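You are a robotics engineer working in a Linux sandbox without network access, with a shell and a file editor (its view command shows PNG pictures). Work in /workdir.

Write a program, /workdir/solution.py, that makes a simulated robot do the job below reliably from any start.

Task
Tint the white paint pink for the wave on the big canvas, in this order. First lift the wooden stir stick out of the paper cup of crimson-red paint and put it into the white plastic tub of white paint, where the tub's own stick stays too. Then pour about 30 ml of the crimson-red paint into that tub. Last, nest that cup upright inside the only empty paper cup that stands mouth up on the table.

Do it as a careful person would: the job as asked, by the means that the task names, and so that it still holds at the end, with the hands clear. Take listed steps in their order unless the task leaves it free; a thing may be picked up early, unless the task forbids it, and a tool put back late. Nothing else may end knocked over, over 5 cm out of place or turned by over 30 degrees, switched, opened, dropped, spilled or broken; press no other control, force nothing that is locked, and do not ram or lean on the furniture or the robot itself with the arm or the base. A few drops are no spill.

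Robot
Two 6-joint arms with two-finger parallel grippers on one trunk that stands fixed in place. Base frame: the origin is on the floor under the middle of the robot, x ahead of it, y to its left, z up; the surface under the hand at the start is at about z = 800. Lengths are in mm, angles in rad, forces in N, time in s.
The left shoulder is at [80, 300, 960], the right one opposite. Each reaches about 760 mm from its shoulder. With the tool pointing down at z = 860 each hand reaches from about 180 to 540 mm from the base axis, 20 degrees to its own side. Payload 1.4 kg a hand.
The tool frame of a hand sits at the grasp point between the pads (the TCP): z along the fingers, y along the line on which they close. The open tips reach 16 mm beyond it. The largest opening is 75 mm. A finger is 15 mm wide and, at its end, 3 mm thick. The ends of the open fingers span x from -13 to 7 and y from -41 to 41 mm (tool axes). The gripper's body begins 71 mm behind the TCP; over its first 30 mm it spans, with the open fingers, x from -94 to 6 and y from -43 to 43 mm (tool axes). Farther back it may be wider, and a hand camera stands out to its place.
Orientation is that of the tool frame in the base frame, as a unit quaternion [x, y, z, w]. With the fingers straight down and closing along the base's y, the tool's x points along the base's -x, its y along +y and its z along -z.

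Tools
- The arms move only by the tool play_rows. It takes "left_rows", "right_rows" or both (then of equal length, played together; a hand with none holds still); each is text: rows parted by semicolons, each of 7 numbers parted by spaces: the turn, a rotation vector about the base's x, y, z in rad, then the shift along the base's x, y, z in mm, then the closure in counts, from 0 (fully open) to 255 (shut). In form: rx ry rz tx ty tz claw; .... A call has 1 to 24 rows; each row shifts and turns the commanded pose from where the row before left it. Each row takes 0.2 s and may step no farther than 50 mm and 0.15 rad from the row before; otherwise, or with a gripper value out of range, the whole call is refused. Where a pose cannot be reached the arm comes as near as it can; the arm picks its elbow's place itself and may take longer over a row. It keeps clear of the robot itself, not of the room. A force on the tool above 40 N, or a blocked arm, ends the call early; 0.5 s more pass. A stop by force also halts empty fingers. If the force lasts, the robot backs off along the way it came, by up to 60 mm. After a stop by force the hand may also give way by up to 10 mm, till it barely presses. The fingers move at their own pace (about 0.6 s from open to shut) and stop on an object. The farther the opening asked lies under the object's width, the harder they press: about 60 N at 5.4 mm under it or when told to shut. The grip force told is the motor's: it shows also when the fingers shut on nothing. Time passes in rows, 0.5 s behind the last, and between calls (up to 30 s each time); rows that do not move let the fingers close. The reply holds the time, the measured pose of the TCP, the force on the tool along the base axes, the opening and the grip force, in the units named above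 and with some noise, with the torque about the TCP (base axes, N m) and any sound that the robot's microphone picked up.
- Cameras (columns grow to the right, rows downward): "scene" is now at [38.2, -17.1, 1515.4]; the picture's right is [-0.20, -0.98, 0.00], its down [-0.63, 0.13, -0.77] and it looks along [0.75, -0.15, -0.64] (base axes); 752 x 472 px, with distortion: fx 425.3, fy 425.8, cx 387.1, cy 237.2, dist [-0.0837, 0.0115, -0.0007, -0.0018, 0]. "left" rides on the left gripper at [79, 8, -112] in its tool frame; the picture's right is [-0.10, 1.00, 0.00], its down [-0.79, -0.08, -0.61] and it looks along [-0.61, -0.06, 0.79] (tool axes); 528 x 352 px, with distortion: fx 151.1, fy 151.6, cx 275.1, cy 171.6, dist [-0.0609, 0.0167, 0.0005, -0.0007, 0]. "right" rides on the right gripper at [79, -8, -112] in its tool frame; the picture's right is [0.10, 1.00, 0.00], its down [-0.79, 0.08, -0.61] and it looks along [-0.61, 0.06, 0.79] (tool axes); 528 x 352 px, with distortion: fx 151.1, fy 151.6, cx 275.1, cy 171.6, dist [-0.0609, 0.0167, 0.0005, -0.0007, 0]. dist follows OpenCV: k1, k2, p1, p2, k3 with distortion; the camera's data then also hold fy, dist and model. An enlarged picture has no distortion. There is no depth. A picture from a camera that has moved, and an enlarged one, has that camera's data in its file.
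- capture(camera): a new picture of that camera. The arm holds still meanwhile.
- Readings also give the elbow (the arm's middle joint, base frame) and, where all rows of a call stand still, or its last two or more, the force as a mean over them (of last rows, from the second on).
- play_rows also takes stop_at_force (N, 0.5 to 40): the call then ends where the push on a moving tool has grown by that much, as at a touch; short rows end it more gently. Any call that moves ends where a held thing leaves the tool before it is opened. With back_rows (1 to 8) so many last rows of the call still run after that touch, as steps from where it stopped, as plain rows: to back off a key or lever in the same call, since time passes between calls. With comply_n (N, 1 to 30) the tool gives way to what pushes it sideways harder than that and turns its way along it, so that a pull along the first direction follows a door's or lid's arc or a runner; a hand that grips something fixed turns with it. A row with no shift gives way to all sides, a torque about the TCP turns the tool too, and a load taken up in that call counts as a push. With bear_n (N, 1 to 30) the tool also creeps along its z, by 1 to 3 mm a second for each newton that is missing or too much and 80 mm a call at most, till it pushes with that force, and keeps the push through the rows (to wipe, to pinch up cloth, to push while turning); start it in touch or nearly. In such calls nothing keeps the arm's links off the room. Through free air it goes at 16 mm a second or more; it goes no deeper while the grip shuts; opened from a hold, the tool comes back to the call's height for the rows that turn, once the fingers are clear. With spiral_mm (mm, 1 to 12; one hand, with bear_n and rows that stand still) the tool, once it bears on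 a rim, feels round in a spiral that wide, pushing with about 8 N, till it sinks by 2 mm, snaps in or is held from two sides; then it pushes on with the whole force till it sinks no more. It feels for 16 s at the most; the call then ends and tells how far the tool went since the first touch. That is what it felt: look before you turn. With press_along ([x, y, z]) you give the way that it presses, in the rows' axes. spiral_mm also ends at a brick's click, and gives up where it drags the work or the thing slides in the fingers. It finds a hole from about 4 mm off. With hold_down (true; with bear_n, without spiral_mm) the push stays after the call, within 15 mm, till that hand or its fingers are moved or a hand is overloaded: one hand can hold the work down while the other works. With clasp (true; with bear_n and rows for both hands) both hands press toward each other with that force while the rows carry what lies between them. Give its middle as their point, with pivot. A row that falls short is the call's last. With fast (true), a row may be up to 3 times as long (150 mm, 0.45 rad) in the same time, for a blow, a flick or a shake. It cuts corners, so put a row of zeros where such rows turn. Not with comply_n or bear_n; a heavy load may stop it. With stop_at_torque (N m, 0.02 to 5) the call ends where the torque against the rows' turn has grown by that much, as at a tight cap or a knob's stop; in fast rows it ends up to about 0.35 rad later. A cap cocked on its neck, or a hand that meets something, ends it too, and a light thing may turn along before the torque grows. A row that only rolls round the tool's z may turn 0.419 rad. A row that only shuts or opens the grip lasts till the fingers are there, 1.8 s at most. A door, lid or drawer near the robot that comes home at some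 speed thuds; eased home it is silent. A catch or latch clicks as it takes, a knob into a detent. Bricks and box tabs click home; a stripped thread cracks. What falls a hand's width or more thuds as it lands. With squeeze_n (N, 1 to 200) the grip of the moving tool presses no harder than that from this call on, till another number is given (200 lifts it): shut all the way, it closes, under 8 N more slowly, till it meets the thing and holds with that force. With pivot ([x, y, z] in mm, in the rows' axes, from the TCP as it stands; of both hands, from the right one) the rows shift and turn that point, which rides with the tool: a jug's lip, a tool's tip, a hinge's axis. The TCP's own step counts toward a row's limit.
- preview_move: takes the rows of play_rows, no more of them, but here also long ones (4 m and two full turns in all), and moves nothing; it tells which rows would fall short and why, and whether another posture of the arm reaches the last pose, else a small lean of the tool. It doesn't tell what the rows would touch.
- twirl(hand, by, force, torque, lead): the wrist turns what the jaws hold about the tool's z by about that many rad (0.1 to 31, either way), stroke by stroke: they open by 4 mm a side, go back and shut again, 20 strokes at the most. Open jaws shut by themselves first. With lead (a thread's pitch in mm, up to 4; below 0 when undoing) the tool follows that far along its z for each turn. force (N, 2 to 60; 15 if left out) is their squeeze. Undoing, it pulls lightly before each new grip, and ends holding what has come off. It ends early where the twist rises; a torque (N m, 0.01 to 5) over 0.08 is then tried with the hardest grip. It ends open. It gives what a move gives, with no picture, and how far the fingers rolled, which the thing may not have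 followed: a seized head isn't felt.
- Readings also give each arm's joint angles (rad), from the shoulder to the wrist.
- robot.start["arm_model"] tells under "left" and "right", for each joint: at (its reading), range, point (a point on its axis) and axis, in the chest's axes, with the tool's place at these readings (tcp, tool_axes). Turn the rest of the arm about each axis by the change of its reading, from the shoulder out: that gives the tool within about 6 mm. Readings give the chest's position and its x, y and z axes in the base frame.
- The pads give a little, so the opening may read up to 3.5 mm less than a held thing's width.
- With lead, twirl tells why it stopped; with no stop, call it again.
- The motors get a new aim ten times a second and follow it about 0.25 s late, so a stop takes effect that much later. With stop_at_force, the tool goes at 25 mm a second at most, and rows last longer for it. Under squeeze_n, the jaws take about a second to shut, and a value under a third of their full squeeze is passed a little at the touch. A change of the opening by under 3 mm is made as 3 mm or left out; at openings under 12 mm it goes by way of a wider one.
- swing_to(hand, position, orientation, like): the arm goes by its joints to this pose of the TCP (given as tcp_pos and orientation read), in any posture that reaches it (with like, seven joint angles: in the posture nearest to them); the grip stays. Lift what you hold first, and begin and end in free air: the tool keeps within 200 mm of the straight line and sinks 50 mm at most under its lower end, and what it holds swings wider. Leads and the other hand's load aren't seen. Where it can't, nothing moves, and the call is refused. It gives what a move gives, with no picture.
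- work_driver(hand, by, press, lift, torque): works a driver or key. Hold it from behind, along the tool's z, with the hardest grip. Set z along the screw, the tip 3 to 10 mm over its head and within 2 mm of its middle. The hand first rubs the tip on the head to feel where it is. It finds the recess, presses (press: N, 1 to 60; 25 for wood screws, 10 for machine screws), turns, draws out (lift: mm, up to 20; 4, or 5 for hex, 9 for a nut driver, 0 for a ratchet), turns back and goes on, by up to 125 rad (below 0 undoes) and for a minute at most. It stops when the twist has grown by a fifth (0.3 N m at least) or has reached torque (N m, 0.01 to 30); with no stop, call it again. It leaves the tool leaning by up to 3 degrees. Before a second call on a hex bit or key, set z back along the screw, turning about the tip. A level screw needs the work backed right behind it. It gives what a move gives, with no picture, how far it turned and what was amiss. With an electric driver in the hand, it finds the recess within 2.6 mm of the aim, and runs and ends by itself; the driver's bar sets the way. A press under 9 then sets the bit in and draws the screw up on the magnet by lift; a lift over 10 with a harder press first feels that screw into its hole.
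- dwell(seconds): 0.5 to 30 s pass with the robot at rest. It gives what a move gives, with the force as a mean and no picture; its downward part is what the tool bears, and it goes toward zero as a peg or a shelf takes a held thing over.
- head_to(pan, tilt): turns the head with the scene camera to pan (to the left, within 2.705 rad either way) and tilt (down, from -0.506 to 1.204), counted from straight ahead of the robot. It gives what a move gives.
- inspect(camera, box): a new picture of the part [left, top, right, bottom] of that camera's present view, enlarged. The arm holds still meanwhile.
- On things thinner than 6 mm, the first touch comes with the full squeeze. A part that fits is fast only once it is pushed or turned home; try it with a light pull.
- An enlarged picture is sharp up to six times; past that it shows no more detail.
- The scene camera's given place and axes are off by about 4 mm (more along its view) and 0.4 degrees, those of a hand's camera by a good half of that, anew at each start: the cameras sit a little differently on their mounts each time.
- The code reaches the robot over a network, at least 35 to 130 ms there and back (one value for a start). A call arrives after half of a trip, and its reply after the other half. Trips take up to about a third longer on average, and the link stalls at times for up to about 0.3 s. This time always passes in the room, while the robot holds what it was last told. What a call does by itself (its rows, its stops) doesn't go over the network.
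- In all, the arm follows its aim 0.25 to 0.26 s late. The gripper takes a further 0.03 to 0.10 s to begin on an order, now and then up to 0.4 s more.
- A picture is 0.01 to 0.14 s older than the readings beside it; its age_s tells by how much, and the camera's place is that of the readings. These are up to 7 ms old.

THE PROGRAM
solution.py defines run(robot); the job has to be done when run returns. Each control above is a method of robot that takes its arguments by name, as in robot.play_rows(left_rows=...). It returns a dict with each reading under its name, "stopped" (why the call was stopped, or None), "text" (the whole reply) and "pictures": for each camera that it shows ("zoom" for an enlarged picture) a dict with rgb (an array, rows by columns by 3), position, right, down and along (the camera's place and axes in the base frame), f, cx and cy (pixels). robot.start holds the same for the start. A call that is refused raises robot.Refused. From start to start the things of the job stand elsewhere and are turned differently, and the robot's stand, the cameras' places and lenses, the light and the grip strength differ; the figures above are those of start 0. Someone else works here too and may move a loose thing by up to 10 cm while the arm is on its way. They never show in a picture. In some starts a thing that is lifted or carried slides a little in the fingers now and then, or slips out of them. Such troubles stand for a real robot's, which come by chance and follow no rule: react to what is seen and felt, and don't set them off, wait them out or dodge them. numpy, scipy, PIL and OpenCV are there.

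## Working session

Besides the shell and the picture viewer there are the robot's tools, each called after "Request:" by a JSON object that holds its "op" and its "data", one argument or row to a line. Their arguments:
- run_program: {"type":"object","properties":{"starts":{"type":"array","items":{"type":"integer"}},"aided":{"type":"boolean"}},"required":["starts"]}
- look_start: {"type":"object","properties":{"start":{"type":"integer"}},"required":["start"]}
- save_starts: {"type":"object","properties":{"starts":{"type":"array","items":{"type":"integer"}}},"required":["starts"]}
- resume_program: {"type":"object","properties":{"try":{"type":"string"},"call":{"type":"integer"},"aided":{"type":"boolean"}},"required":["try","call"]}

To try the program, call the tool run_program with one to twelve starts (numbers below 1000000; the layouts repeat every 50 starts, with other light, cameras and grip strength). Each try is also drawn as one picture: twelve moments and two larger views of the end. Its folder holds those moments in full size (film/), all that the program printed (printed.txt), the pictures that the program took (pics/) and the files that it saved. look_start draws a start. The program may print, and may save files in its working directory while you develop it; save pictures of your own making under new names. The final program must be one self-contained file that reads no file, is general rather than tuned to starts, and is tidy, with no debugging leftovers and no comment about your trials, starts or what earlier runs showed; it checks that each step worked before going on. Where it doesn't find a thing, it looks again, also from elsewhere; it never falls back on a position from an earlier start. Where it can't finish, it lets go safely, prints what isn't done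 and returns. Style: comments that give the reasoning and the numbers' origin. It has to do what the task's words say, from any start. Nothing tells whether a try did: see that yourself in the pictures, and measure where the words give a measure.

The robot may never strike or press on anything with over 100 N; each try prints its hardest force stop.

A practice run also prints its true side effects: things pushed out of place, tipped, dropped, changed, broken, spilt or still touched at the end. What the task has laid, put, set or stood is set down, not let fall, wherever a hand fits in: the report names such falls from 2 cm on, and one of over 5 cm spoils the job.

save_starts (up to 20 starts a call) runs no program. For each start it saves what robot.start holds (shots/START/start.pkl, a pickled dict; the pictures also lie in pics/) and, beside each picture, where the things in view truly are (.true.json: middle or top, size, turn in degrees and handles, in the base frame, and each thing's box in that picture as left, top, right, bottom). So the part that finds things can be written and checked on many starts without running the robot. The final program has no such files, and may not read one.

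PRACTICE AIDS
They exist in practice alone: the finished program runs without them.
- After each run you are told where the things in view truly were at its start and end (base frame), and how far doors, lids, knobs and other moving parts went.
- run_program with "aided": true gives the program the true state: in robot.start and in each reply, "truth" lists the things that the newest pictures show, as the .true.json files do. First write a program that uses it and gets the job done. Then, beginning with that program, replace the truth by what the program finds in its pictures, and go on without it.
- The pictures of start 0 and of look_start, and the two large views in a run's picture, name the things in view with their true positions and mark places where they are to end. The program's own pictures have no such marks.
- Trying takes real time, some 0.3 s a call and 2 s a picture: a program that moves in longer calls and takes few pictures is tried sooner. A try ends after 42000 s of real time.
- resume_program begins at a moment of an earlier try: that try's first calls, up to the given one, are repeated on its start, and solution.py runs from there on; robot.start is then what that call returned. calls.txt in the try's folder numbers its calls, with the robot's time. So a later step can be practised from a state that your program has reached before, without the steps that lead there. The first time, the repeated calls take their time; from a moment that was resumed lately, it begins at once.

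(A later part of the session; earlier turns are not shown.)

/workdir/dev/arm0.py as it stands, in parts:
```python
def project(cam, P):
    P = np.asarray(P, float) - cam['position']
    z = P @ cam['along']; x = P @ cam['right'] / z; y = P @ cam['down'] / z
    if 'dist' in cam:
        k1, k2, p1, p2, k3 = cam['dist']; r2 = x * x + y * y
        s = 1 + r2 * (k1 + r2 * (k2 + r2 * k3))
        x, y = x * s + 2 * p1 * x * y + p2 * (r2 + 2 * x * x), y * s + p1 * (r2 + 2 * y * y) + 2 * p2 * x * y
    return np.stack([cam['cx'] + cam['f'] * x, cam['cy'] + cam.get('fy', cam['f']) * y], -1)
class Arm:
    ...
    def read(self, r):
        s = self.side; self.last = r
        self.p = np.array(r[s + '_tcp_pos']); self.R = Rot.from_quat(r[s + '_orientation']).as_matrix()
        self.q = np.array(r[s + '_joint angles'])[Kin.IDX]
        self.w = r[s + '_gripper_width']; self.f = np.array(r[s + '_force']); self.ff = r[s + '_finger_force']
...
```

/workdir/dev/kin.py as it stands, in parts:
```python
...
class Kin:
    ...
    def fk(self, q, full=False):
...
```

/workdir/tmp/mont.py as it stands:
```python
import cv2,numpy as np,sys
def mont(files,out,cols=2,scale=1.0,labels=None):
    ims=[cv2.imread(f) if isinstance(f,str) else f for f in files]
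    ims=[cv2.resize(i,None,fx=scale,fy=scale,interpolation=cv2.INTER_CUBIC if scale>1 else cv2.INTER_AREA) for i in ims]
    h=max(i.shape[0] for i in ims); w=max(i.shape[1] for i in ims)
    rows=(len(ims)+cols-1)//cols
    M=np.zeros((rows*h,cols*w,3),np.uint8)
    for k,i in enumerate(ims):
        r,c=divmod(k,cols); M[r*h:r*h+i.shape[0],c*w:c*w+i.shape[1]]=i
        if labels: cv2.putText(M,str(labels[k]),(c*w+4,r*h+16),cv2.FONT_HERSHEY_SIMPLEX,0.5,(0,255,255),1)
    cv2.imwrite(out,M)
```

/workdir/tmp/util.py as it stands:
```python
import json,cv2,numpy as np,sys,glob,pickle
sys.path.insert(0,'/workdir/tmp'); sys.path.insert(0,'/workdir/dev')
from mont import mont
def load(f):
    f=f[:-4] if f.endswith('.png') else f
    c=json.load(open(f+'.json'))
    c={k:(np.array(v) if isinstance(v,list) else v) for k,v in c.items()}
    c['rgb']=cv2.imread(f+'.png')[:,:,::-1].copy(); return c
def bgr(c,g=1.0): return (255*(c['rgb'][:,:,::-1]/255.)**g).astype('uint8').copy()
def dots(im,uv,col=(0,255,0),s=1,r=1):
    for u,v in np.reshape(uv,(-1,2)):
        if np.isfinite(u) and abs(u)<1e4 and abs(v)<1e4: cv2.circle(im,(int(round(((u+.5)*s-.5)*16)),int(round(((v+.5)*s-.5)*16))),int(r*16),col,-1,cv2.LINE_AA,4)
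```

View /workdir/tmp/m.png

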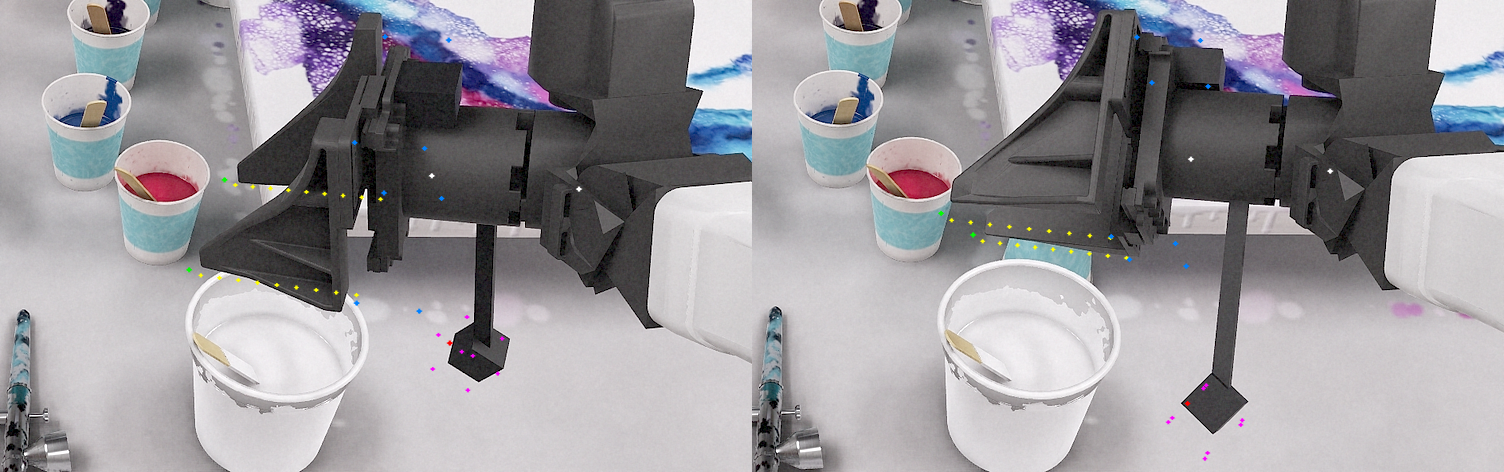

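```bash
cd /workdir; cat > tmp/cupcal.py <<'E'
from util import *
from kin import *
exec(open('dev/arm0.py').read())
from scipy.ndimage import map_coordinates
def teal(c):
    a=cv2.GaussianBlur(c['rgb'].astype(np.float32),(0,0),0.8); return (a[...,1]+a[...,2]-2*a[...,0])/(a.sum(2)+30)
def gray(c): return cv2.GaussianBlur(c['rgb'].astype(np.float32).mean(2),(0,0),0.8)
c=load('runs/003_start0/pics/004_zoom'); T=teal(c); G=gray(c)
# params: x,y, r at0, slope, hb0,hb1, rim r, rim h, bottom h
def contour(p,cam):
    x,y,r0,k,h0,h1,rr,hr,hb=p
    v=cam['position']-[x,y,800]; a0=np.arctan2(v[1],v[0]); ph=np.arccos((r0+k*v[2])/np.hypot(*v[:2]))
    ring=lambda r,h,a:np.stack([x+r*np.cos(a),y+r*np.sin(a),800+h+0*a],-1)
    a=a0+np.linspace(-1,1,40)*ph*0.9; hs=np.linspace(h0+3,h1-3,20)
    return [ring(r0+k*h1,h1,a),ring(r0+k*h0,h0,a),ring(r0+k*hs,hs,a0+ph+0*hs),ring(r0+k*hs,hs,a0-ph+0*hs),ring(rr,hr,np.linspace(0,6.2,80)),ring(r0+k*hb,hb,a)]
def fit(c,p,free,rads):
  T=teal(c); G=gray(c); p=np.array(p,float)
  for rad in rads:
    C=[project(c,x) for x in contour(p,c)]; mid=np.vstack(C[:2]).mean(0); data=[]
    for i,uv in enumerate(C):
        t=np.gradient(uv,axis=0); n=np.stack([t[:,1],-t[:,0]],-1); n/=np.linalg.norm(n,axis=1)[:,None]
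        ref=uv.mean(0) if i==4 else mid
        if np.mean(((uv-ref)*n).sum(1))<0: n=-n
        s=np.arange(-rad,rad+.1,.25); S=uv[:,None]+s[None,:,None]*n[:,None]
        smp=lambda I,o:map_coordinates(I,(S+o*n[:,None])[...,::-1].transpose(2,0,1),order=1)
        if i<4: r=smp(T,-1.5)-smp(T,1.5)
        elif i==4: r=smp(G,-1)+smp(G,0)+smp(G,1)-1.5*smp(G,-5)-1.5*smp(G,5)
        else: r=smp(G,-1.5)-smp(G,1.5)
        data.append((uv+s[r.argmax(1)][:,None]*n,n))
    def res(z):
        q=p.copy(); q[free]=z
        return np.concatenate([((project(c,x)-e)*n).sum(1) for x,(e,n) in zip(contour(q,c),data)])
    o=least_squares(res,p[free],loss='cauchy',f_scale=max(.5,rad/8)); p[free]=o.x
  return p,np.median(abs(o.fun)),data
ims=[]
for f,xy in (('004',(768,27)),('002',(693,-123))):
    c=load(f'runs/003_start0/pics/{f}_zoom')
    p,e,_=fit(c,[*xy,24,.12,13,62,33.7,77,0],[0,1],[40,25,15])
    p,e,data=fit(c,p,[0,1,2,3,4,5,6,7],[15,10,6,4,3]); print(p.round(3),e)
    im=bgr(c,0.7); im=cv2.resize(im,None,fx=2,fy=2,interpolation=cv2.INTER_CUBIC)
    for x in contour(p,c): dots(im,project(c,x),(0,0,255),2,1.2)
    u,v=project(c,[p[0],p[1],845]).astype(int)*2
    ims.append(im[max(0,v-340):v+340,u-300:u+300])
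mont(ims,'tmp/m.png',2)
E
python3 tmp/cupcal.py
```

```text
[7.70338e+02 2.12970e+01 2.55060e+01 1.25000e-01 1.56380e+01 5.51960e+01
 3.57190e+01 7.62550e+01 0.00000e+00] 0.2795142941118407
[ 6.95769e+02 -1.28410e+02  2.54980e+01  1.28000e-01  1.58010e+01
  5.23680e+01  3.57270e+01  7.63260e+01  0.00000e+00] 0.2765447241241886
```

View /workdir/tmp/m.png

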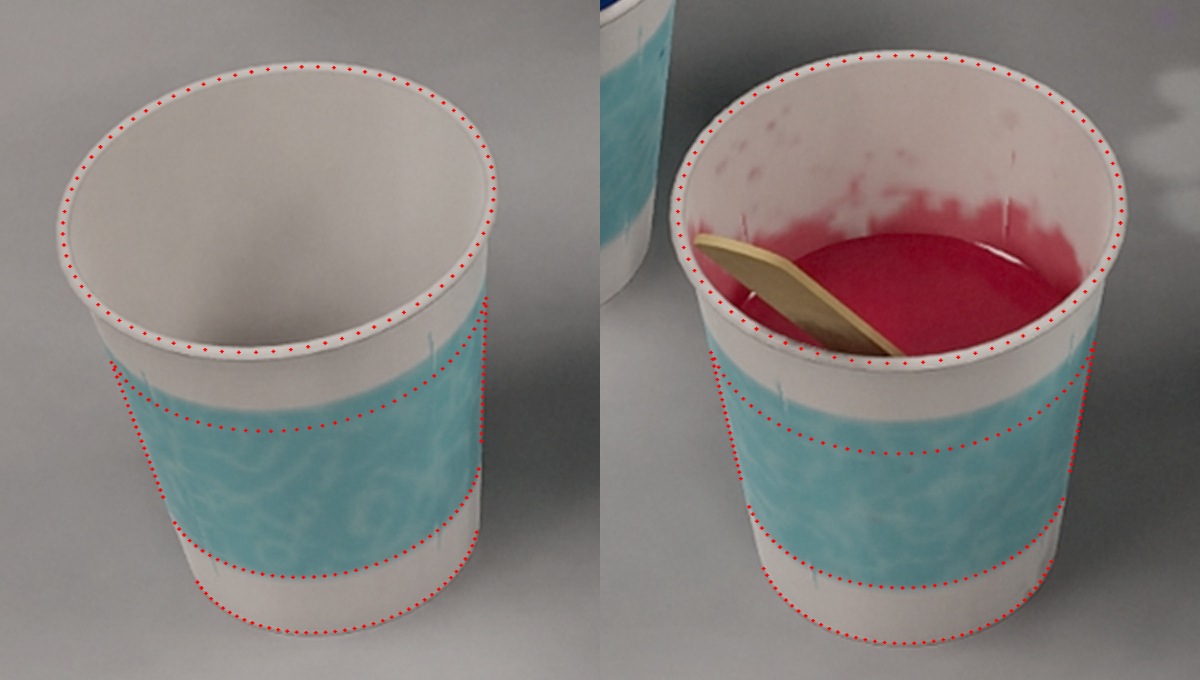

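```bash
cd /workdir; sed -i 's/ref=uv.mean(0) if i==4 else mid/ref=uv.mean(0) if i==4 else C[1].mean(0) if i==0 else mid/; s/\[\*xy,24,.12,13,62,33.7,77,0\]/[*xy,25.5,.125,15.7,61,35.7,76.3,0]/; s/if np.mean(((uv-ref)\*n).sum(1))<0/if np.mean(((uv-ref)*n).sum(1)[(slice(15,25) if i==0 else slice(None))])<0/' tmp/cupcal.py; python3 tmp/cupcal.py
```

```text
[7.70372e+02 2.13510e+01 2.55160e+01 1.24000e-01 1.55700e+01 6.01400e+01
 3.56960e+01 7.62270e+01 0.00000e+00] 0.2689984669395201
[ 6.95782e+02 -1.28402e+02  2.54990e+01  1.26000e-01  1.57390e+01
  6.03470e+01  3.57190e+01  7.63170e+01  0.00000e+00] 0.2510558055906692
```

```bash
cd /workdir; cat > tmp/box.py <<'E'
from util import *
exec(open('dev/arm0.py').read())
def ray(c,u,v):
    K=np.array([[c['f'],0,c['cx']],[0,c.get('fy',c['f']),c['cy']],[0,0,1]])
    x,y=cv2.undistortPoints(np.array([[[u,v]]],float),K,c.get('dist',np.zeros(5))).ravel()
    d=c['along']+x*c['right']+y*c['down']; return c['position'],d/np.linalg.norm(d)
def tri(rs):
    A=sum(np.eye(3)-np.outer(d,d) for p,d in rs); b=sum((np.eye(3)-np.outer(d,d))@p for p,d in rs); X=np.linalg.solve(A,b)
    return X.round(),[round(np.linalg.norm(np.cross(X-p,d))) for p,d in rs]
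s20=load('shots/20/pics/000_scene'); r=load('runs/004_start20/pics/018_right')
a=ray(s20,1041-752,603-472); b=ray(r,527-397/1.3,351-402/1.3)
print('box',tri([a,b]))
s0=load('shots/0/pics/000_scene')
for n,c,uv in (('box0',s0,(132,260)),('box20',s20,(289,131))):
    p,d=ray(c,*uv); print(n,[(p+d*(z-p[2])/d[2]).round() for z in (800,900,1000)])
for n,c,uv in (('foot0',s0,(205,398)),('foot20',s20,(1068-752,738-472))):
    p,d=ray(c,*uv); print(n,(p+d*(0-p[2])/d[2]).round())
for n,uv in dict(tabFL=(267,470),tabBL=(271,139),cvNL=(417,276),cvFL=(378,160),cvFR=(572,143),cvNR=(668,234)).items():
    p,d=ray(s0,*uv); z=800 if n[0]=='t' else 908; print(n,(p+d*(z-p[2])/d[2]).round())
E
python3 tmp/box.py
```

```text
box (array([1008.,  518.,  794.]), [12, 12])
box0 [array([913., 462., 800.]), array([791., 395., 900.]), array([ 669.,  328., 1000.])]
box20 [array([981., 512., 800.]), array([846., 441., 900.]), array([ 711.,  371., 1000.])]
foot0 [995. 511.   0.]
foot20 [1068.  566.    0.]
tabFL [339. 119. 800.]
tabBL [1503.  117.  800.]
cvNL [ 617. -196.  908.]
cvFL [1086. -204.  908.]
cvFR [1077. -815.  908.]
cvNR [ 627. -806.  908.]
```

```bash
cd /workdir; cat > dev/a_geom.py <<'E'
import cv2
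import numpy as np
from scipy.ndimage import map_coordinates
from scipy.spatial.transform import Rotation

rad = np.radians
UP = np.array([0.0, 0.0, 1.0])

# Sizes of the things in mm, measured in enlarged pictures.
TABLE = 800.0
CUP_H, CUP_R0, CUP_FLARE = 78.0, 25.4, 0.125    # wall radius = CUP_R0 + CUP_FLARE * height
CUP_BAND = (15.6, 60.1)                         # heights of the teal band's edges
CUP_BEAD = (35.6, 76.3)                         # radius and height of the rolled rim's middle
TUB_H, TUB_R = 108.0, 55.0
STICK_L, STICK_W = 150.0, 15.0
CANVAS_TOP = TABLE + 108.0                      # a 30 mm frame on upturned cups
CLUTTER_TOP = TABLE + 32.0                      # the airbrush, the tallest thing that lies flat


# ---------------------------------------------------------------- geometry

def unit(v):
    v = np.asarray(v, float)
    return v / np.linalg.norm(v, axis=-1, keepdims=True)


def turn(vector):
    return Rotation.from_rotvec(vector).as_matrix()


def turn_vector(matrix):
    return Rotation.from_matrix(matrix).as_rotvec()


def turn_onto(a, b):
    """The least turn that takes direction a to direction b."""
    axis = np.cross(a, b)
    sine = np.linalg.norm(axis)
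    return turn(axis / max(sine, 1e-12) * np.arctan2(sine, np.dot(a, b)))


def heading(angle):
    angle = np.asarray(angle, float)
    return np.stack([np.cos(angle), np.sin(angle), 0 * angle], -1)


def bearing(v):
    return np.arctan2(v[..., 1], v[..., 0])


def tool_axes(azimuth, pitch):
    """Fingers toward azimuth, dipped by pitch, closing level, the camera below them."""
    z = heading(azimuth) * np.cos(pitch) - UP * np.sin(pitch)
    y = heading(azimuth + np.pi / 2)
    return np.column_stack([np.cross(y, z), y, z])


def between(a, b, fractions):
    """Poses (position, axes) on the straight way from pose a to pose b."""
    v = turn_vector(b[1] @ a[1].T)
    return [(a[0] + t * (b[0] - a[0]), turn(t * v) @ a[1]) for t in fractions]


def shifted(pose, by):
    return pose[0] + by, pose[1]


def turned(pose, matrix, pivot):
    return pivot + matrix @ (pose[0] - pivot), matrix @ pose[1]


def project(view, points):
    d = np.asarray(points, float) - view["position"]
    depth = np.maximum(d @ view["along"], 1e-3)
    x, y = d @ view["right"] / depth, d @ view["down"] / depth
    if "dist" in view:
        k1, k2, p1, p2, k3 = view["dist"]
        r2 = np.minimum(x * x + y * y, 6.0)     # the lens formula holds only inside the picture
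        s = 1 + r2 * (k1 + r2 * (k2 + r2 * k3))
        x, y = (x * s + 2 * p1 * x * y + p2 * (r2 + 2 * x * x),
                y * s + 2 * p2 * x * y + p1 * (r2 + 2 * y * y))
    return np.stack([view["cx"] + view["f"] * x, view["cy"] + view.get("fy", view["f"]) * y], -1)


def rays(view, pixels):
    pixels = np.asarray(pixels, float)
    lens = np.array([[view["f"], 0, view["cx"]], [0, view.get("fy", view["f"]), view["cy"]], [0, 0, 1]])
    xy = cv2.undistortPoints(pixels.reshape(-1, 1, 2), lens, np.asarray(view.get("dist", np.zeros(5)), float))
    xy = xy.reshape(pixels.shape)
    return unit(view["along"] + xy[..., :1] * view["right"] + xy[..., 1:] * view["down"])


def on_level(view, pixels, z):
    d = rays(view, pixels)
    return view["position"] + d * ((z - view["position"][2]) / d[..., 2:])


class Kinematics:
    """Closed-form joint angles of one arm: a swivel, three parallel hinges, wrist yaw and roll."""

    def __init__(self, start, side):
        model = start["arm_model"][side]
        point = np.array(model["point"]) + start["chest position"]
        tcp = np.array(model["tcp"]) + start["chest position"]
        x, _, z = np.array(model["tool_axes"])
        self.swivel = point[0]
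        self.shoulder = np.array([np.linalg.norm((point[1] - point[0])[:2]), point[1][2]])
        self.upper = np.linalg.norm(point[3] - point[1])
        self.fore = np.linalg.norm(point[4] - point[3])
        # The last two axes cross in the wrist's middle.
        self.wrist = np.array([(point[6] - tcp) @ x, 0.0, (point[5] - tcp) @ z])
        self.link = (point[5] - point[4]) @ z
        fore = point[4] - point[3]
        self.crook = model["at"][1] + model["at"][3] - np.arctan2(np.hypot(*fore[:2]), fore[2])
        self.limits = np.array(model["range"])[[1, 3, 4, 5, 6]]

    def slack(self, poses):
        """How far each pose lies inside the arm's range in mm; a joint's 0.1 rad counts as 20 mm."""
        p, axes = np.array([q[0] for q in poses]), np.array([q[1] for q in poses])
        w = p + axes @ self.wrist - self.swivel * [1, 1, 0]
        out = heading(bearing(w))
        across = np.cross(UP, out)
        z = axes[:, :, 2]
        dip = np.arctan2((z * out).sum(1), z[:, 2]) % (2 * np.pi)
        yaw = np.arcsin(np.clip((z * across).sum(1), -1, 1))
        flat = unit(across - z * (z * across).sum(1, keepdims=True))
        roll = np.arctan2((flat * axes[:, :, 0]).sum(1), (flat * axes[:, :, 1]).sum(1))
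        r = np.hypot(w[:, 0], w[:, 1]) - self.shoulder[0] - self.link * np.sin(dip)
        h = w[:, 2] - self.shoulder[1] - self.link * np.cos(dip)
        span = np.hypot(r, h)
        a, b = self.upper, self.fore
        bend = np.arccos(np.clip((span ** 2 - a * a - b * b) / (2 * a * b), -1, 1))
        lean = np.arctan2(r, h) - np.arctan2(b * np.sin(bend), a + b * np.cos(bend))
        elbow = bend + self.crook
        q = np.stack([lean, elbow, dip - lean - elbow, np.pi / 2 + yaw, roll], 1)
        room = np.minimum(q - self.limits[:, 0], self.limits[:, 1] - q).min(1)
        return np.minimum(a + b - span, 200 * room)
E
cat > tmp/t.py <<'E'
from util import *
from a_geom import *
import kin
st=pickle.load(open('shots/3/start.pkl','rb'))
for side in ('left','right'):
    K=Kinematics(st,side); k=kin.Kin(st,side); print(vars(K))
    rng=np.random.default_rng(0)
    for i in range(5):
        q=np.array([rng.uniform(-.6,.6),rng.uniform(0,1.2),rng.uniform(.4,2.5),rng.uniform(-1.4,1.4),rng.uniform(.5,2.6),rng.uniform(-2,2)])
        p,R=k.fk(q); lim=k.rng[1:]
        print(q.round(2),K.slack([(p,R)]).round(1), (200*np.minimum(q[1:]-lim[:,0],lim[:,1]-q[1:]).min()).round(1), (516.3-np.sqrt(264**2+252.3**2+2*264*252.3*np.cos(q[2]-.24))).round(1))
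K=Kinematics(st,'left'); print(K.slack([(np.array([x,125,960.]),tool_axes(rad(-15),rad(12))) for x in (780,794,800)]))
E
python3 tmp/t.py
```

```text
{'swivel': array([ 60. , 300.1, 919.2]), 'shoulder': array([ 20.00025, 960.1    ]), 'upper': np.float64(264.0357740913152), 'fore': np.float64(252.2389938134071), 'wrist': array([ -43.99096,    0.     , -166.31046]), 'link': np.float64(73.94156000000005), 'crook': np.float64(0.2398848801687481), 'limits': array([[-1.53589,  2.05949],
       [ 0.03491,  3.05433],
       [-1.53589,  1.53589],
       [ 0.03491,  3.10669],
       [-2.05949,  2.05949]])}
[ 0.16  0.32  0.49 -1.35  2.21  1.65] [-678.7] 36.4 3.9
[ 0.13  0.88  1.54  1.22  2.21 -1.99] [14.1] 14.1 105.5
[ 0.43  0.04  1.93 -0.91  2.31  0.17] [125.6] 125.5 173.9
[-0.24  0.51  0.46 -1.05  1.91  0.59] [-739.] 84.9 3.1
[0.14 0.46 2.49 1.35 1.94 0.6 ] [37.9] 37.9 294.4
{'swivel': array([  60. , -299.9,  919.2]), 'shoulder': array([ 20.00025, 960.1    ]), 'upper': np.float64(263.9466802215933), 'fore': np.float64(252.3104040661027), 'wrist': array([ -44.07144,    0.     , -166.29328]), 'link': np.float64(73.99738000000005), 'crook': np.float64(0.24028038721613942), 'limits': array([[-1.53589,  2.05949],
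       [ 0.03491,  3.05433],
       [-1.53589,  1.53589],
       [ 0.03491,  3.10669],
       [-2.05949,  2.05949]])}
[ 0.16  0.32  0.49 -1.35  2.21  1.65] [-678.8] 36.4 3.9
[ 0.13  0.88  1.54  1.22  2.21 -1.99] [14.1] 14.1 105.5
[ 0.43  0.04  1.93 -0.91  2.31  0.17] [125.5] 125.5 173.9
[-0.24  0.51  0.46 -1.05  1.91  0.59] [-739.1] 84.9 3.1
[0.14 0.46 2.49 1.35 1.94 0.6 ] [37.9] 37.9 294.4
[12.45463334 -0.95076084 -6.70460627]
```

```bash
cd /workdir; cat > dev/b_vision.py <<'E'


# ---------------------------------------------------------------- seeing

def channel(view, name):
    """A colour measure of the picture, made once. Ratios don't depend on the light's strength."""
    if name not in view:
        r, g, b = cv2.GaussianBlur(view["rgb"].astype(np.float32), (0, 0), 0.8).transpose(2, 0, 1)
        total = r + g + b + 30
        view[name] = {"teal": lambda: (g + b - 2 * r) / total,
                      "red": lambda: (2 * r - 2 * g) / total,
                      "wood": lambda: (np.minimum(r, 1.35 * g) + np.minimum(g, r) - 2 * b) / total,
                      "colour": lambda: (np.maximum(r, np.maximum(g, b)) - np.minimum(r, np.minimum(g, b))) / total,
                      "light": lambda: np.log(total)}[name]()
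    return view[name]


def sample(image, pixels):
    pixels = np.asarray(pixels)
    return map_coordinates(image, [pixels[..., 1], pixels[..., 0]], order=1, cval=np.nan)


def ring(base, axis, radius, height, angles, toward):
    """Points on a round thing; angle 0 faces the point `toward`."""
    e1 = unit((toward - base) - axis * np.dot(toward - base, axis))
    radius, height, angles = (a[..., None] for a in np.broadcast_arrays(radius, height, angles))
    return base + height * axis + radius * (np.cos(angles) * e1 + np.sin(angles) * np.cross(axis, e1))


def side_angle(base, axis, r0, flare, eye):
    """Where a cone's outline lies, counted round it from the side that faces the eye."""
    height = np.dot(eye - base, axis)
    away = np.linalg.norm(eye - base - height * axis)
    return np.arccos(np.clip((r0 + flare * height) / away, -0.95, 0.95))


def cup_radius(height):
    return CUP_R0 + CUP_FLARE * np.asarray(height)


def fit_edges(view, outline, guess, sigma, reaches):
    """Draws a model onto the picture's edges.

    outline(params) gives curves as (points, direction across the curve, channel, kind, least
    strength); kind is "fall" (the channel drops along that direction), "step" (it changes either
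    way) or "ridge". Each pass looks `reach` mm to both sides of each curve and solves for the
    params, which sigma ties loosely to the guess. Returns them and, per curve, the share of its
    points that found an edge where the model has it.
    """
    guess, sigma = np.asarray(guess, float), np.asarray(sigma, float)
    params = guess.copy()
    for reach in reaches:
        curves = outline(params)
        found, normals, strong, scales = [], [], [], []
        for points, across, name, kind, least in curves:
            pixels = project(view, points)
            scale = view["f"] / max(np.mean((points - view["position"]) @ view["along"]), 20.0)
            n = unit(np.gradient(pixels, axis=0)[:, ::-1] * [1, -1] + 1e-9)
            n *= np.sign(((project(view, points + across) - pixels) * n).sum(1, keepdims=True) + 1e-9)
            offsets = np.linspace(-1, 1, 61) * max(reach * scale, 1.5)

            def at(more):
                return sample(channel(view, name), pixels[:, None] + (offsets + more)[:, None] * n[:, None])

            if kind == "ridge":
                half = max(1.7 * scale, 1.5)
                response = at(0) + 0.5 * (at(half / 3) + at(-half / 3)) - at(half) - at(-half)
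                response = response / 2
            else:
                half = max(0.7 * scale, 1.2)
                response = at(-half) - at(half)
                response = np.abs(response) if kind == "step" else response
            response = np.nan_to_num(response)
            best = (response * (1 - 0.3 * np.linspace(-1, 1, 61) ** 2)).argmax(1)
            found.append(pixels + offsets[best][:, None] * n)
            normals.append(n)
            strong.append(response[np.arange(len(best)), best] > least)
            scales.append(np.full(len(best), scale))
        sizes = np.cumsum([len(s) for s in strong])[:-1]
        found, normals, strong, scales = (np.concatenate(a) for a in (found, normals, strong, scales))

        def misses(q):
            pixels = project(view, np.concatenate([c[0] for c in outline(q)]))
            return ((pixels - found) * normals).sum(1) / scales

        slope = np.stack([(misses(params + d) - misses(params)) / d.sum()
                          for d in np.diag(np.minimum(sigma, 1.0) * 0.01)], 1)
        noise = np.maximum(reach / 6, 0.4 / scales)
        miss, step = misses(params), np.zeros(len(params))
        for widen in (6, 4, 2.5, 1.5, 1, 1):
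            weight = strong / (1 + ((miss + slope @ step) / (noise * widen)) ** 2) ** 2 / noise ** 2
            step = np.linalg.solve(slope.T @ (slope * weight[:, None]) + np.diag(sigma ** -2.0),
                                   (guess - params) / sigma ** 2 - slope.T @ (weight * miss))
        params = params + step
    hits = strong & (np.abs(misses(params)) < np.maximum(0.7, 1.0 / scales))
    return params, np.array([h.mean() for h in np.split(hits, sizes)])


def cup_outline(eye, base, axis):
    low, high = CUP_BAND
    side = side_angle(base, axis, CUP_R0, CUP_FLARE, eye)
    arc, heights = np.linspace(-0.9, 0.9, 36) * side, np.linspace(low + 2, high - 2, 20)
    curves = [(ring(base, axis, cup_radius(h), h, arc, eye), way * axis, "teal", "fall", 0.07)
              for h, way in ((high, 1), (low, -1))]
    for angle in (side, -side):
        points = ring(base, axis, cup_radius(heights), heights, angle, eye)
        curves.append((points, unit(points - base - heights[:, None] * axis), "teal", "fall", 0.07))
    if unit(eye - base - CUP_H * axis) @ axis > 0.35:       # from lower down the rim shows no ridge
        points = ring(base, axis, *CUP_BEAD, np.linspace(0, 2 * np.pi, 60, endpoint=False), eye)
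        curves.append((points, unit(points - base - CUP_BEAD[1] * axis), "light", "ridge", 0.03))
    return curves


def band_score(view, bases, axis):
    """For each place of a cup's foot: how well a teal band between two white ones shows there."""
    middle, eye = bases.mean(0), view["position"]
    side = side_angle(middle, axis, CUP_R0, CUP_FLARE, eye)
    angles = np.linspace(-0.85, 0.85, 7) * side

    def teal(radius, heights, angles):
        offsets = ring(middle, axis, radius, heights, angles, eye).reshape(-1, 3) - middle
        values = sample(channel(view, "teal"), project(view, bases[:, None] + offsets))
        return np.clip((np.nan_to_num(values, nan=0.17) - 0.1) / 0.14, 0, 1).mean(1)

    inner, outer = np.array([[20.0], [38.0], [56.0]]), np.array([[5.0], [11.0], [65.0], [70.0]])
    beside = teal(cup_radius(inner) + 5, inner, np.array([side, -side]))
    return teal(cup_radius(inner), inner, angles) - teal(cup_radius(outer), outer, angles) - 0.4 * beside


def fit_cup(view, base, axis=UP, search=0.0, place=30.0, lean=0.2):
    """The cup near `base`: its foot, its axis and the share of its outline that was seen."""
    eye = view["position"]
    if search:
        look = unit(base + 40 * axis - eye)
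        side = unit(np.cross(look, axis))
        steps = np.linspace(-search, search, 21)
        grid = np.stack(np.meshgrid(steps, steps, steps[::5] * 0.7), -1).reshape(-1, 3)
        bases = base + grid @ np.array([side, np.cross(look, side), look])
        base = bases[(band_score(view, bases, axis) - 0.1 * ((grid / search) ** 2).mean(1)).argmax()]
    e1 = unit(np.cross(axis, eye - base))
    e2, middle = np.cross(axis, e1), base + 40 * axis

    def pose(q):
        tilted = unit(axis + q[3] * e1 + q[4] * e2)
        return middle + q[:3] - 40 * tilted, tilted

    q, hits = fit_edges(view, lambda q: cup_outline(eye, *pose(q)), np.zeros(5),
                        np.r_[np.broadcast_to(place, 3), lean, lean], (8, 6, 4, 3, 2, 1.5, 1.5))
    return (*pose(q), hits)
E
cat > dev/c_space.py <<'E'


# ---------------------------------------------------------------- keeping clear

def hand_balls(side, opening):
    """The hand as balls (x, y, z, radius) in its tool frame.

    The fingers are three-cornered plates: a straight edge on the camera's side, the other edge
    rising at 37 degrees, 3 mm thick at the tip and 23 mm at the root (side views of the hand).
    """
    balls = []
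    for z in np.linspace(14, -68, 9):
        thick, top = 3 + 0.26 * (16 - z), (-3 - 0.75 * (16 - z) if z > -55 else -94)
        for x in np.linspace(5, top + 2, 2 + int((5 - top) / 25)):
            balls += [(x, way * (opening / 2 + y), z, 2) for way in (1, -1) for y in (1.5, thick - 1.5)]
    balls += [(x, y, z, 10) for x in (-4, -44, -84) for y in (-33, -11, 11, 33) for z in (-81, -91)]
    balls += [(-44, 0, z, 30) for z in (-105, -125, -145)] + [(-44, 0, z, 40) for z in (-170, -205, -240)]
    y = 8 if side == "left" else -8
    balls += [(x, y, -122, 7) for x in range(-10, 80, 10)] + [(87, y, -122, 17)]     # stalk and camera
    return np.array(balls, float)


def to_rod(points, a, b):
    along = np.clip((points - a) @ (b - a) / np.dot(b - a, b - a), 0, 1)
    return np.linalg.norm(points - a - along[..., None] * (b - a), axis=-1)


def to_block(aside, above):
    """Distance to an upright block from how far a point is beside it and over its top."""
    return np.where((aside > 0) & (above > 0), np.hypot(aside, above), np.maximum(aside, above))


def to_pot(points, base, r0, r1, height, hollow=False):
    h = points[..., 2] - base[2]
    aside = np.linalg.norm(points[..., :2] - base[:2], axis=-1) - (r0 + (r1 - r0) * np.clip(h / height, 0, 1))
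    return to_block(np.abs(aside + 2) - 2 if hollow else aside, h - height)


def clearance(obstacles, poses, balls):
    """For each pose, the least gap in mm between the balls carried by it and the obstacles."""
    p, axes = np.array([q[0] for q in poses]), np.array([q[1] for q in poses])
    points = p[:, None] + balls[:, :3] @ axes.transpose(0, 2, 1)
    return (np.min([distance(points) for distance in obstacles], 0) - balls[:, 3]).min(1)
E
cat > dev/d_arm.py <<'E'


# ---------------------------------------------------------------- moving

class Trouble(Exception):
    """A step did not work as planned."""


class Arm:
    """One arm, moved in poses of the room.

    The motors' readings are some mm and degrees off the truth. `offset` and `twist` hold that
    error as the hand's camera last measured it, and every pose is converted through them.
    """

    def __init__(self, robot, side):
        self.robot, self.side = robot, side
        self.kinematics = Kinematics(robot.start, side)
        self.offset, self.twist = np.zeros(3), np.eye(3)
        self.claw = 0
        self.take(robot.start)
        self.command = self.read
        self.camera = robot.start["pictures"][side]
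        self.camera_from = self.read
        self.mount = np.zeros(3)

    def take(self, reply):
        self.reply = reply
        self.read = (np.array(reply[self.side + "_tcp_pos"], float),
                     Rotation.from_quat(reply[self.side + "_orientation"]).as_matrix())
        self.width = reply[self.side + "_gripper_width"]

    @property
    def pose(self):
        return self.read[0] + self.offset, self.twist @ self.read[1]

    def as_read(self, pose):
        return pose[0] - self.offset, self.twist.T @ pose[1]

    def slack(self, poses):
        return self.kinematics.slack([self.as_read(p) for p in poses])

    def play(self, commands, **options):
        rows, last = [], self.command
        for p, axes in commands:
            rows.append(" ".join("%.5f" % v for v in np.r_[turn_vector(axes @ last[1].T), p - last[0]])
                        + " %d" % self.claw)
            last = p, axes
        reply = self.robot.play_rows(**{self.side + "_rows": "; ".join(rows)}, **options)
        self.take(reply)
        # After a stop or at the end of its reach the robot goes on from where the hand is.
        short = any("out of reach" in key for key in reply)
        self.command = self.read if reply["stopped"] or short else last
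        if reply["stopped"]:
            raise Trouble(str(reply["stopped"]))

    def go(self, *poses, pace=40.0, **options):
        """Through the poses, easing in and out; pace is the longest row in mm (300 mm to 1 rad)."""
        knots = [self.command] + [self.as_read(p) for p in poses]
        lengths = [max(np.linalg.norm(b[0] - a[0]), 300 * np.linalg.norm(turn_vector(b[1] @ a[1].T)), 1e-6)
                   for a, b in zip(knots, knots[1:])]
        ends = np.r_[0, np.cumsum(lengths)]
        calls = int(np.ceil(ends[-1] / (18 * pace)))
        count = int(np.ceil(ends[-1] / calls / pace * 1.33))
        speeds = np.minimum(1, 4 * np.minimum(np.arange(count) + 0.5, count - 0.5 - np.arange(count)) / count)
        for call in range(calls):
            commands = []
            for s in (call + np.cumsum(speeds) / speeds.sum()) * ends[-1] / calls:
                i = min(np.searchsorted(ends, s, "right") - 1, len(lengths) - 1)
                commands += between(knots[i], knots[i + 1], [(s - ends[i]) / lengths[i]])
            self.play(commands, **options)

    def settle(self, pose, within=1.0, tries=6):
        """The soft joints stop short of the command, so lead it on by what is still missing."""
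        goal = self.as_read(pose)
        for _ in range(tries):
            miss, twist = goal[0] - self.read[0], turn_vector(goal[1] @ self.read[1].T)
            if np.linalg.norm(miss) < within and np.linalg.norm(twist) < 0.01 * within:
                break
            if np.linalg.norm(self.command[0] + miss - goal[0]) > 25:       # not friction: something is in the way
                break
            lead = self.command[0] + miss, turn(twist) @ self.command[1]
            self.play(between(self.command, lead, (0.5, 1.0)))
        return np.linalg.norm(goal[0] - self.read[0])

    def grip(self, opening, **options):
        self.claw = int(round(255 * (1 - opening / 75)))
        self.play([self.command], **options)

    def placed(self, view):
        """The view of this hand's camera, put where the camera truly is."""
        view = dict(view)
        view["position"] = self.pose[0] + self.twist @ (view["position"] - self.read[0]) + self.pose[1] @ self.mount
        for key in ("right", "down", "along"):
            view[key] = self.twist @ view[key]
        return view

    def look(self, point, radius):
        """An enlarged picture of the ball round a point of the room."""
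        now = dict(self.camera)
        moved = self.read[1] @ self.camera_from[1].T
        now["position"] = self.read[0] + moved @ (now["position"] - self.camera_from[0])
        for key in ("right", "down", "along"):
            now[key] = moved @ now[key]
        return self.placed(enlarge(self.robot, self.side, self.placed(now), point, radius))

    def correct(self, seen, seen_axis, base):
        """Takes the readings' error from an upright thing that was seen elsewhere than it stands."""
        fix = turn_onto(seen_axis, UP)
        self.offset = self.offset + base + fix @ (self.pose[0] - seen) - self.pose[0]
        self.twist = fix @ self.twist


def enlarge(robot, camera, view, point, radius):
    look = unit(point - view["position"])
    rim = project(view, ring(point, look, radius, 0.0, np.linspace(0, 2 * np.pi, 12), point + view["down"]))
    size = np.array(view["rgb"].shape[1::-1])
    low, high = np.clip(rim.min(0), 0, size - 24), np.clip(rim.max(0), 24, size)
    box = [int(v) for v in (*np.minimum(low, high - 24), *np.maximum(high, low + 24))]
    return dict(robot.inspect(camera=camera, box=box)["pictures"]["zoom"])
E
cat > dev/p1.py <<'E'

_play=Arm.play
def play(self,commands,**o):
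    _play(self,commands,**o)
    r=self.reply
    print('  %s t%.1f n%d read'%(self.side,r['time'],len(commands)),self.read[0].round(1),'lag',(self.read[0]-self.command[0]).round(1),np.degrees(turn_vector(self.read[1]@self.command[1].T)).round(1),'w',self.width,r[self.side+'_finger_force'],'F',r[self.side+'_force'],{k:v for k,v in r.items() if not k.startswith(('left_','right_','chest','head','time','text','truth','pictures','stopped')) and 'allow' not in k} or '')
Arm.play=play
np.set_printoptions(suppress=True,precision=2,linewidth=200)
def T(r): return {t['name']:t for t in r['truth']}
def foot(t): return np.array([*t['centre'][:2],800.])
def calib(arm,base,tag=''):
    v=arm.look(base+45*UP,85)
    b,a,h=fit_cup(v,base,search=30)
    print('LOOK',tag,'seen-true',(b-base).round(1),'axis',np.degrees(a[:2]).round(1),'hits',h)
    arm.correct(b,a,base)
    print('   offset',arm.offset.round(1),'twist',np.degrees(turn_vector(arm.twist)).round(1))
def show(robot,*names):
    t=T(robot.capture(camera='scene'))
    for n in names: print('TRUE',n,t[n]['centre'],t[n]['yaw'],t[n]['tilt']) if n in t else print('TRUE',n,'unseen')
def run(robot):
    L=Arm(robot,'left'); R=Arm(robot,'right')
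    robot.head_to(pan=0.0,tilt=0.8)
    for a,s in((L,1),(R,-1)):
        a.go(shifted(a.pose,80*UP),(np.array([380,s*400,1040.]),tool_axes(rad(10*s),rad(45))))
    r=robot.capture(camera='scene'); t=T(r); sc=r['pictures']['scene']
    red,tub,empty=foot(t['magenta paint cup']),foot(t['white paint tub']),foot(t['empty paper cup'])
    enlarge(robot,'scene',sc,red+60*UP,75)
    st=t['magenta stir stick']; az=rad(st['yaw']); el=rad(st['tilt'])
    s=heading(az)*np.cos(el)+UP*np.sin(el); top=np.array(st['centre'])+75*s
    A=L; psi=az-np.pi; G=(top-16*s,tool_axes(psi,rad(25))); h=heading(psi)
    pre=shifted(G,-40*h+25*UP)
    A.go(shifted(pre,-30*h+80*UP),pre); A.settle(pre,2)
    calib(A,red,'stick pre'); A.settle(pre,1); calib(A,red,'stick pre2')
    A.grip(45)
    A.go(G,pace=15); A.settle(G,1); calib(A,red,'stick at'); A.settle(G,1)
    A.look(top-20*s,50)
    A.grip(0,squeeze_n=8); show(robot,'magenta stir stick')
    A.look(top-60*s,90)
    up=shifted(G,135*UP); A.go(up,pace=15); show(robot,'magenta stir stick','magenta paint cup')
    robot.capture(camera=A.side)
    a2=rad(160); e2=rad(72); s2=heading(a2)*np.cos(e2)+UP*np.sin(e2)
    F=tub+3*UP+heading(a2)*5-heading(a2-np.pi/2)*12
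    P=(F+134*s2,tool_axes(a2-np.pi,rad(25)+e2-el))
    A.go(shifted(P,135*UP),pace=25); A.settle(shifted(P,135*UP),2); show(robot,'magenta stir stick')
    A.go(shifted(P,45*UP),pace=15); A.settle(shifted(P,45*UP),2); A.look(tub+70*UP,95); robot.capture(camera=A.side); show(robot,'magenta stir stick')
    print('want centre',F+75*s2)
    A.go(P,pace=10); A.settle(P,1); A.look(tub+70*UP,95); show(robot,'magenta stir stick'); enlarge(robot,'scene',sc,tub+90*UP,100)
    A.grip(45); show(robot,'magenta stir stick','white stir stick')
    A.go(shifted(P,heading(a2)*25+70*UP),pace=20); show(robot,'magenta stir stick','white stir stick'); enlarge(robot,'scene',sc,tub+90*UP,100)
    enlarge(robot,'scene',sc,red+60*UP,75)
    A.grip(75)
    psi=rad(-15); h=heading(psi); G=(red+(78-18)*UP-6*h,tool_axes(psi,rad(28)))
    pre=shifted(G,-55*h+35*UP)
    A.go(shifted(pre,-20*h+120*UP),pre,pace=30); A.settle(pre,2)
    calib(A,red,'cup pre'); mid=shifted(G,-32*h+15*UP); A.go(mid,pace=10); A.settle(mid,1); calib(A,red,'cup mid'); A.settle(mid,1)
    A.go(G,pace=8); A.settle(G,1); calib(A,red,'cup at'); show(robot,'magenta paint cup')
    enlarge(robot,'scene',sc,red+60*UP,100)
    A.grip(0,squeeze_n=8); show(robot,'magenta paint cup'); calib(A,red,'cup held')
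    A.go(shifted(G,20*UP),pace=8); show(robot,'magenta paint cup')
    A.go(shifted(G,140*UP-30*h),pace=15); show(robot,'magenta paint cup'); A.look(A.pose[0]-25*UP,70)
E
cat dev/a_geom.py dev/b_vision.py dev/c_space.py dev/d_arm.py dev/p1.py > solution.py
```

```text
(no output)
```

Request:
{"op": "run_program", "data": {
  "starts": [6],
  "aided": true
}}

```text
start 6: the program ran to its end; ended at 81 s after 88 calls; force stops 0; side effects: magenta cup is still touched; picture: runs/005_start6/film.png
truly, at the start (base frame, mm): magenta stir stick middle [625.0, -62.0, 867.0], turned 148.0 degrees; white paint tub middle [460.0, -135.0, 854.0], turned 90.0 degrees; magenta paint cup middle [643.0, -73.0, 839.0], turned 90.0 degrees; empty paper cup middle [668.0, 131.0, 839.0], turned 51.0 degrees; white stir stick middle [457.0, -126.0, 861.0], turned 109.0 degrees; upturned paper cup middle [604.0, -178.0, 839.0], turned -50.0 degrees; airbrush middle [472.0, 42.0, 808.0], turned 179.0 degrees; airbrush trigger middle [462.0, 15.0, 811.0], slid to -0.0 (shut 0.0, open 3.0); blue stir stick middle [708.0, -18.0, 867.0], turned -173.0 degrees; large wet canvas middle [800.0, -450.0, 893.0], turned 90.0 degrees; blue paint cup middle [729.0, -16.0, 839.0], turned 90.0 degrees
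truly, at the end (base frame, mm): magenta stir stick middle [449.0, -136.0, 864.0], turned 163.0 degrees; white paint tub middle [460.0, -135.0, 854.0], turned 90.0 degrees; magenta paint cup middle [621.0, -64.0, 954.0], turned 78.0 degrees; empty paper cup middle [668.0, 131.0, 839.0], turned 51.0 degrees; blue stir stick middle [707.0, -16.0, 866.0], turned -176.0 degrees; upturned paper cup middle [604.0, -178.0, 839.0], turned -50.0 degrees; blue paint cup middle [729.0, -16.0, 839.0], turned 90.0 degrees; white stir stick middle [448.0, -129.0, 862.0], turned 109.0 degrees; airbrush trigger middle [462.0, 15.0, 811.0], slid to -0.0 (shut 0.0, open 3.0); airbrush middle [472.0, 42.0, 808.0], turned 179.0 degrees; violet stir stick middle [834.0, -32.0, 867.0], turned 167.0 degrees; violet paint cup middle [855.0, -37.0, 839.0], turned 90.0 degrees; purple stir stick middle [939.0, -55.0, 866.0], turned 154.0 degrees; purple paint cup middle [959.0, -64.0, 839.0], turned 90.0 degrees; upturned paper cup middle [1010.0, -164.0, 839.0], turned -91.0 degrees; large wet canvas middle [800.0, -450.0, 893.0], turned 90.0 degrees
truly, parts that move: airbrush trigger slides from 0 (shut) to 3 (open) mm: -0 at the start, -0 to -0 on the way, -0 at the end
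 [ 390.5 -124.4 1001.3] lag [ 2.2  1.3 -9.2] [ 1.   0.7 -0.2] w 44.6 0.1 F [0.6, -0.3, -1.4] 
TRUE magenta stir stick [449.0, -136.0, 864.0] 163.0 49
TRUE white stir stick [448.0, -129.0, 862.0] 109.0 51
  left t61.0 n1 read [ 390.5 -124.7 1001.8] lag [ 2.2  1.  -8.7] [ 0.9  0.7 -0.2] w 74.5 0.0 F [0.2, -0.1, -1.9] 
  left t64.4 n14 read [583.1 -62.7 916.9] lag [-0.5 -1.6 11.9] [-0.6 -0.6 -0.1] w 74.5 0.0 F [-1.0, -0.2, 1.6] 
  left t65.4 n2 read [582.5 -61.8 903.4] lag [-1.6 -2.4 10.2] [-0.6 -0.4 -0.1] w 74.5 0.0 F [-6.6, 5.4, 2.1] 
  left t66.3 n2 read [583.5 -60.7 903.7] lag [-1.7 -2.   8.9] [-0.5 -0.2  0. ] w 74.5 0.0 F [-1.6, 0.9, 1.2] 
LOOK cup pre seen-true [-1.1  0.7 -4.2] axis [ 2.7 -0.9] hits [1.   1.   1.   0.65]
   offset [-3.   4.7 -8.9] twist [-3.2  2.  -0.1]
  left t67.8 n4 read [607.6 -70.7 892.1] lag [-1.7 -2.9  8.2] [-0.3 -0.8 -0.2] w 74.5 0.0 F [-7.3, 4.5, 0.7] 
  left t68.8 n2 read [609.8 -67.9 885.2] lag [-1.1 -2.9  9.4] [-0.2 -0.6 -0.3] w 74.5 0.1 F [-7.3, 5.7, 1.5] 
  left t69.7 n2 read [609.9 -67.9 883.8] lag [-0.5 -3.   9.3] [-0.3 -0.4 -0.2] w 74.5 0.0 F [0.1, 0.6, 0.6] 
LOOK cup mid seen-true [ 0.1  0.6 -0.2] axis [0.3 0.1] hits [1.  1.  1.  0.5]
   offset [-3.4  3.9 -8.9] twist [-3.1  1.7 -0.1]
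  left t71.6 n6 read [639.7 -76.8 877.2] lag [-0.9 -1.4  8.3] [-0.4 -0.6  0.5] w 74.9 0.2 F [-11.6, 9.7, -0.4] 
  left t72.6 n2 read [639.6 -75.8 868.8] lag [-1.8 -1.8  8.2] [-0.3 -0.2 -0. ] w 74.5 0.1 F [-10.5, 6.6, 0.5] 
  left t73.5 n2 read [641.  -75.2 868. ] lag [-1.4 -1.7  7.3] [-0.3 -0.1 -0.2] w 74.5 0.1 F [4.9, -4.3, 1.0] 
  left t74.5 n2 read [641.1 -75.5 868.3] lag [-0.9 -1.8  6.7] [-0.3 -0.1 -0.5] w 74.5 0.1 F [-2.1, 1.1, 1.8] 
LOOK cup at seen-true [ 5.6 -1.9  0.4] axis [-0.4 -0.3] hits [1.   1.   1.   0.55]
   offset [-8.5  6.2 -9.3] twist [-3.5  2.1 -0.1]
TRUE magenta paint cup [648.0, -77.0, 839.0] 79.0 0
  left t76.1 n1 read [641.3 -74.8 869.2] lag [-0.7 -1.1  7.6] [-0.2 -0.2 -0.2] w 62.6 7.2 F [-11.4, 8.6, 1.3] 
TRUE magenta paint cup [647.0, -76.0, 839.0] 79.0 0
LOOK cup held seen-true [ 0.2  4.2 -0.1] axis [-0.8 -1. ] hits [0.64 0.72 0.75 0.  ]
   offset [-7.9  3.1 -9.1] twist [-4.5  2.9 -0.1]
  left t77.9 n5 read [638.8 -73.5 875.5] lag [ -6.3   1.1 -13.6] [ 0.7  2.  -0.6] w 59.8 8.4 F [9.7, -7.4, -0.8] 
TRUE magenta paint cup [645.0, -72.0, 843.0] 78.0 2
  left t80.7 n11 read [614.3 -66.5 986.1] lag [ -1.8   0.3 -23. ] [ 1.7  2.5 -0.7] w 59.8 8.1 F [-2.3, 1.9, -3.4] 
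TRUE magenta paint cup [621.0, -64.0, 954.0] 78.0 3
```

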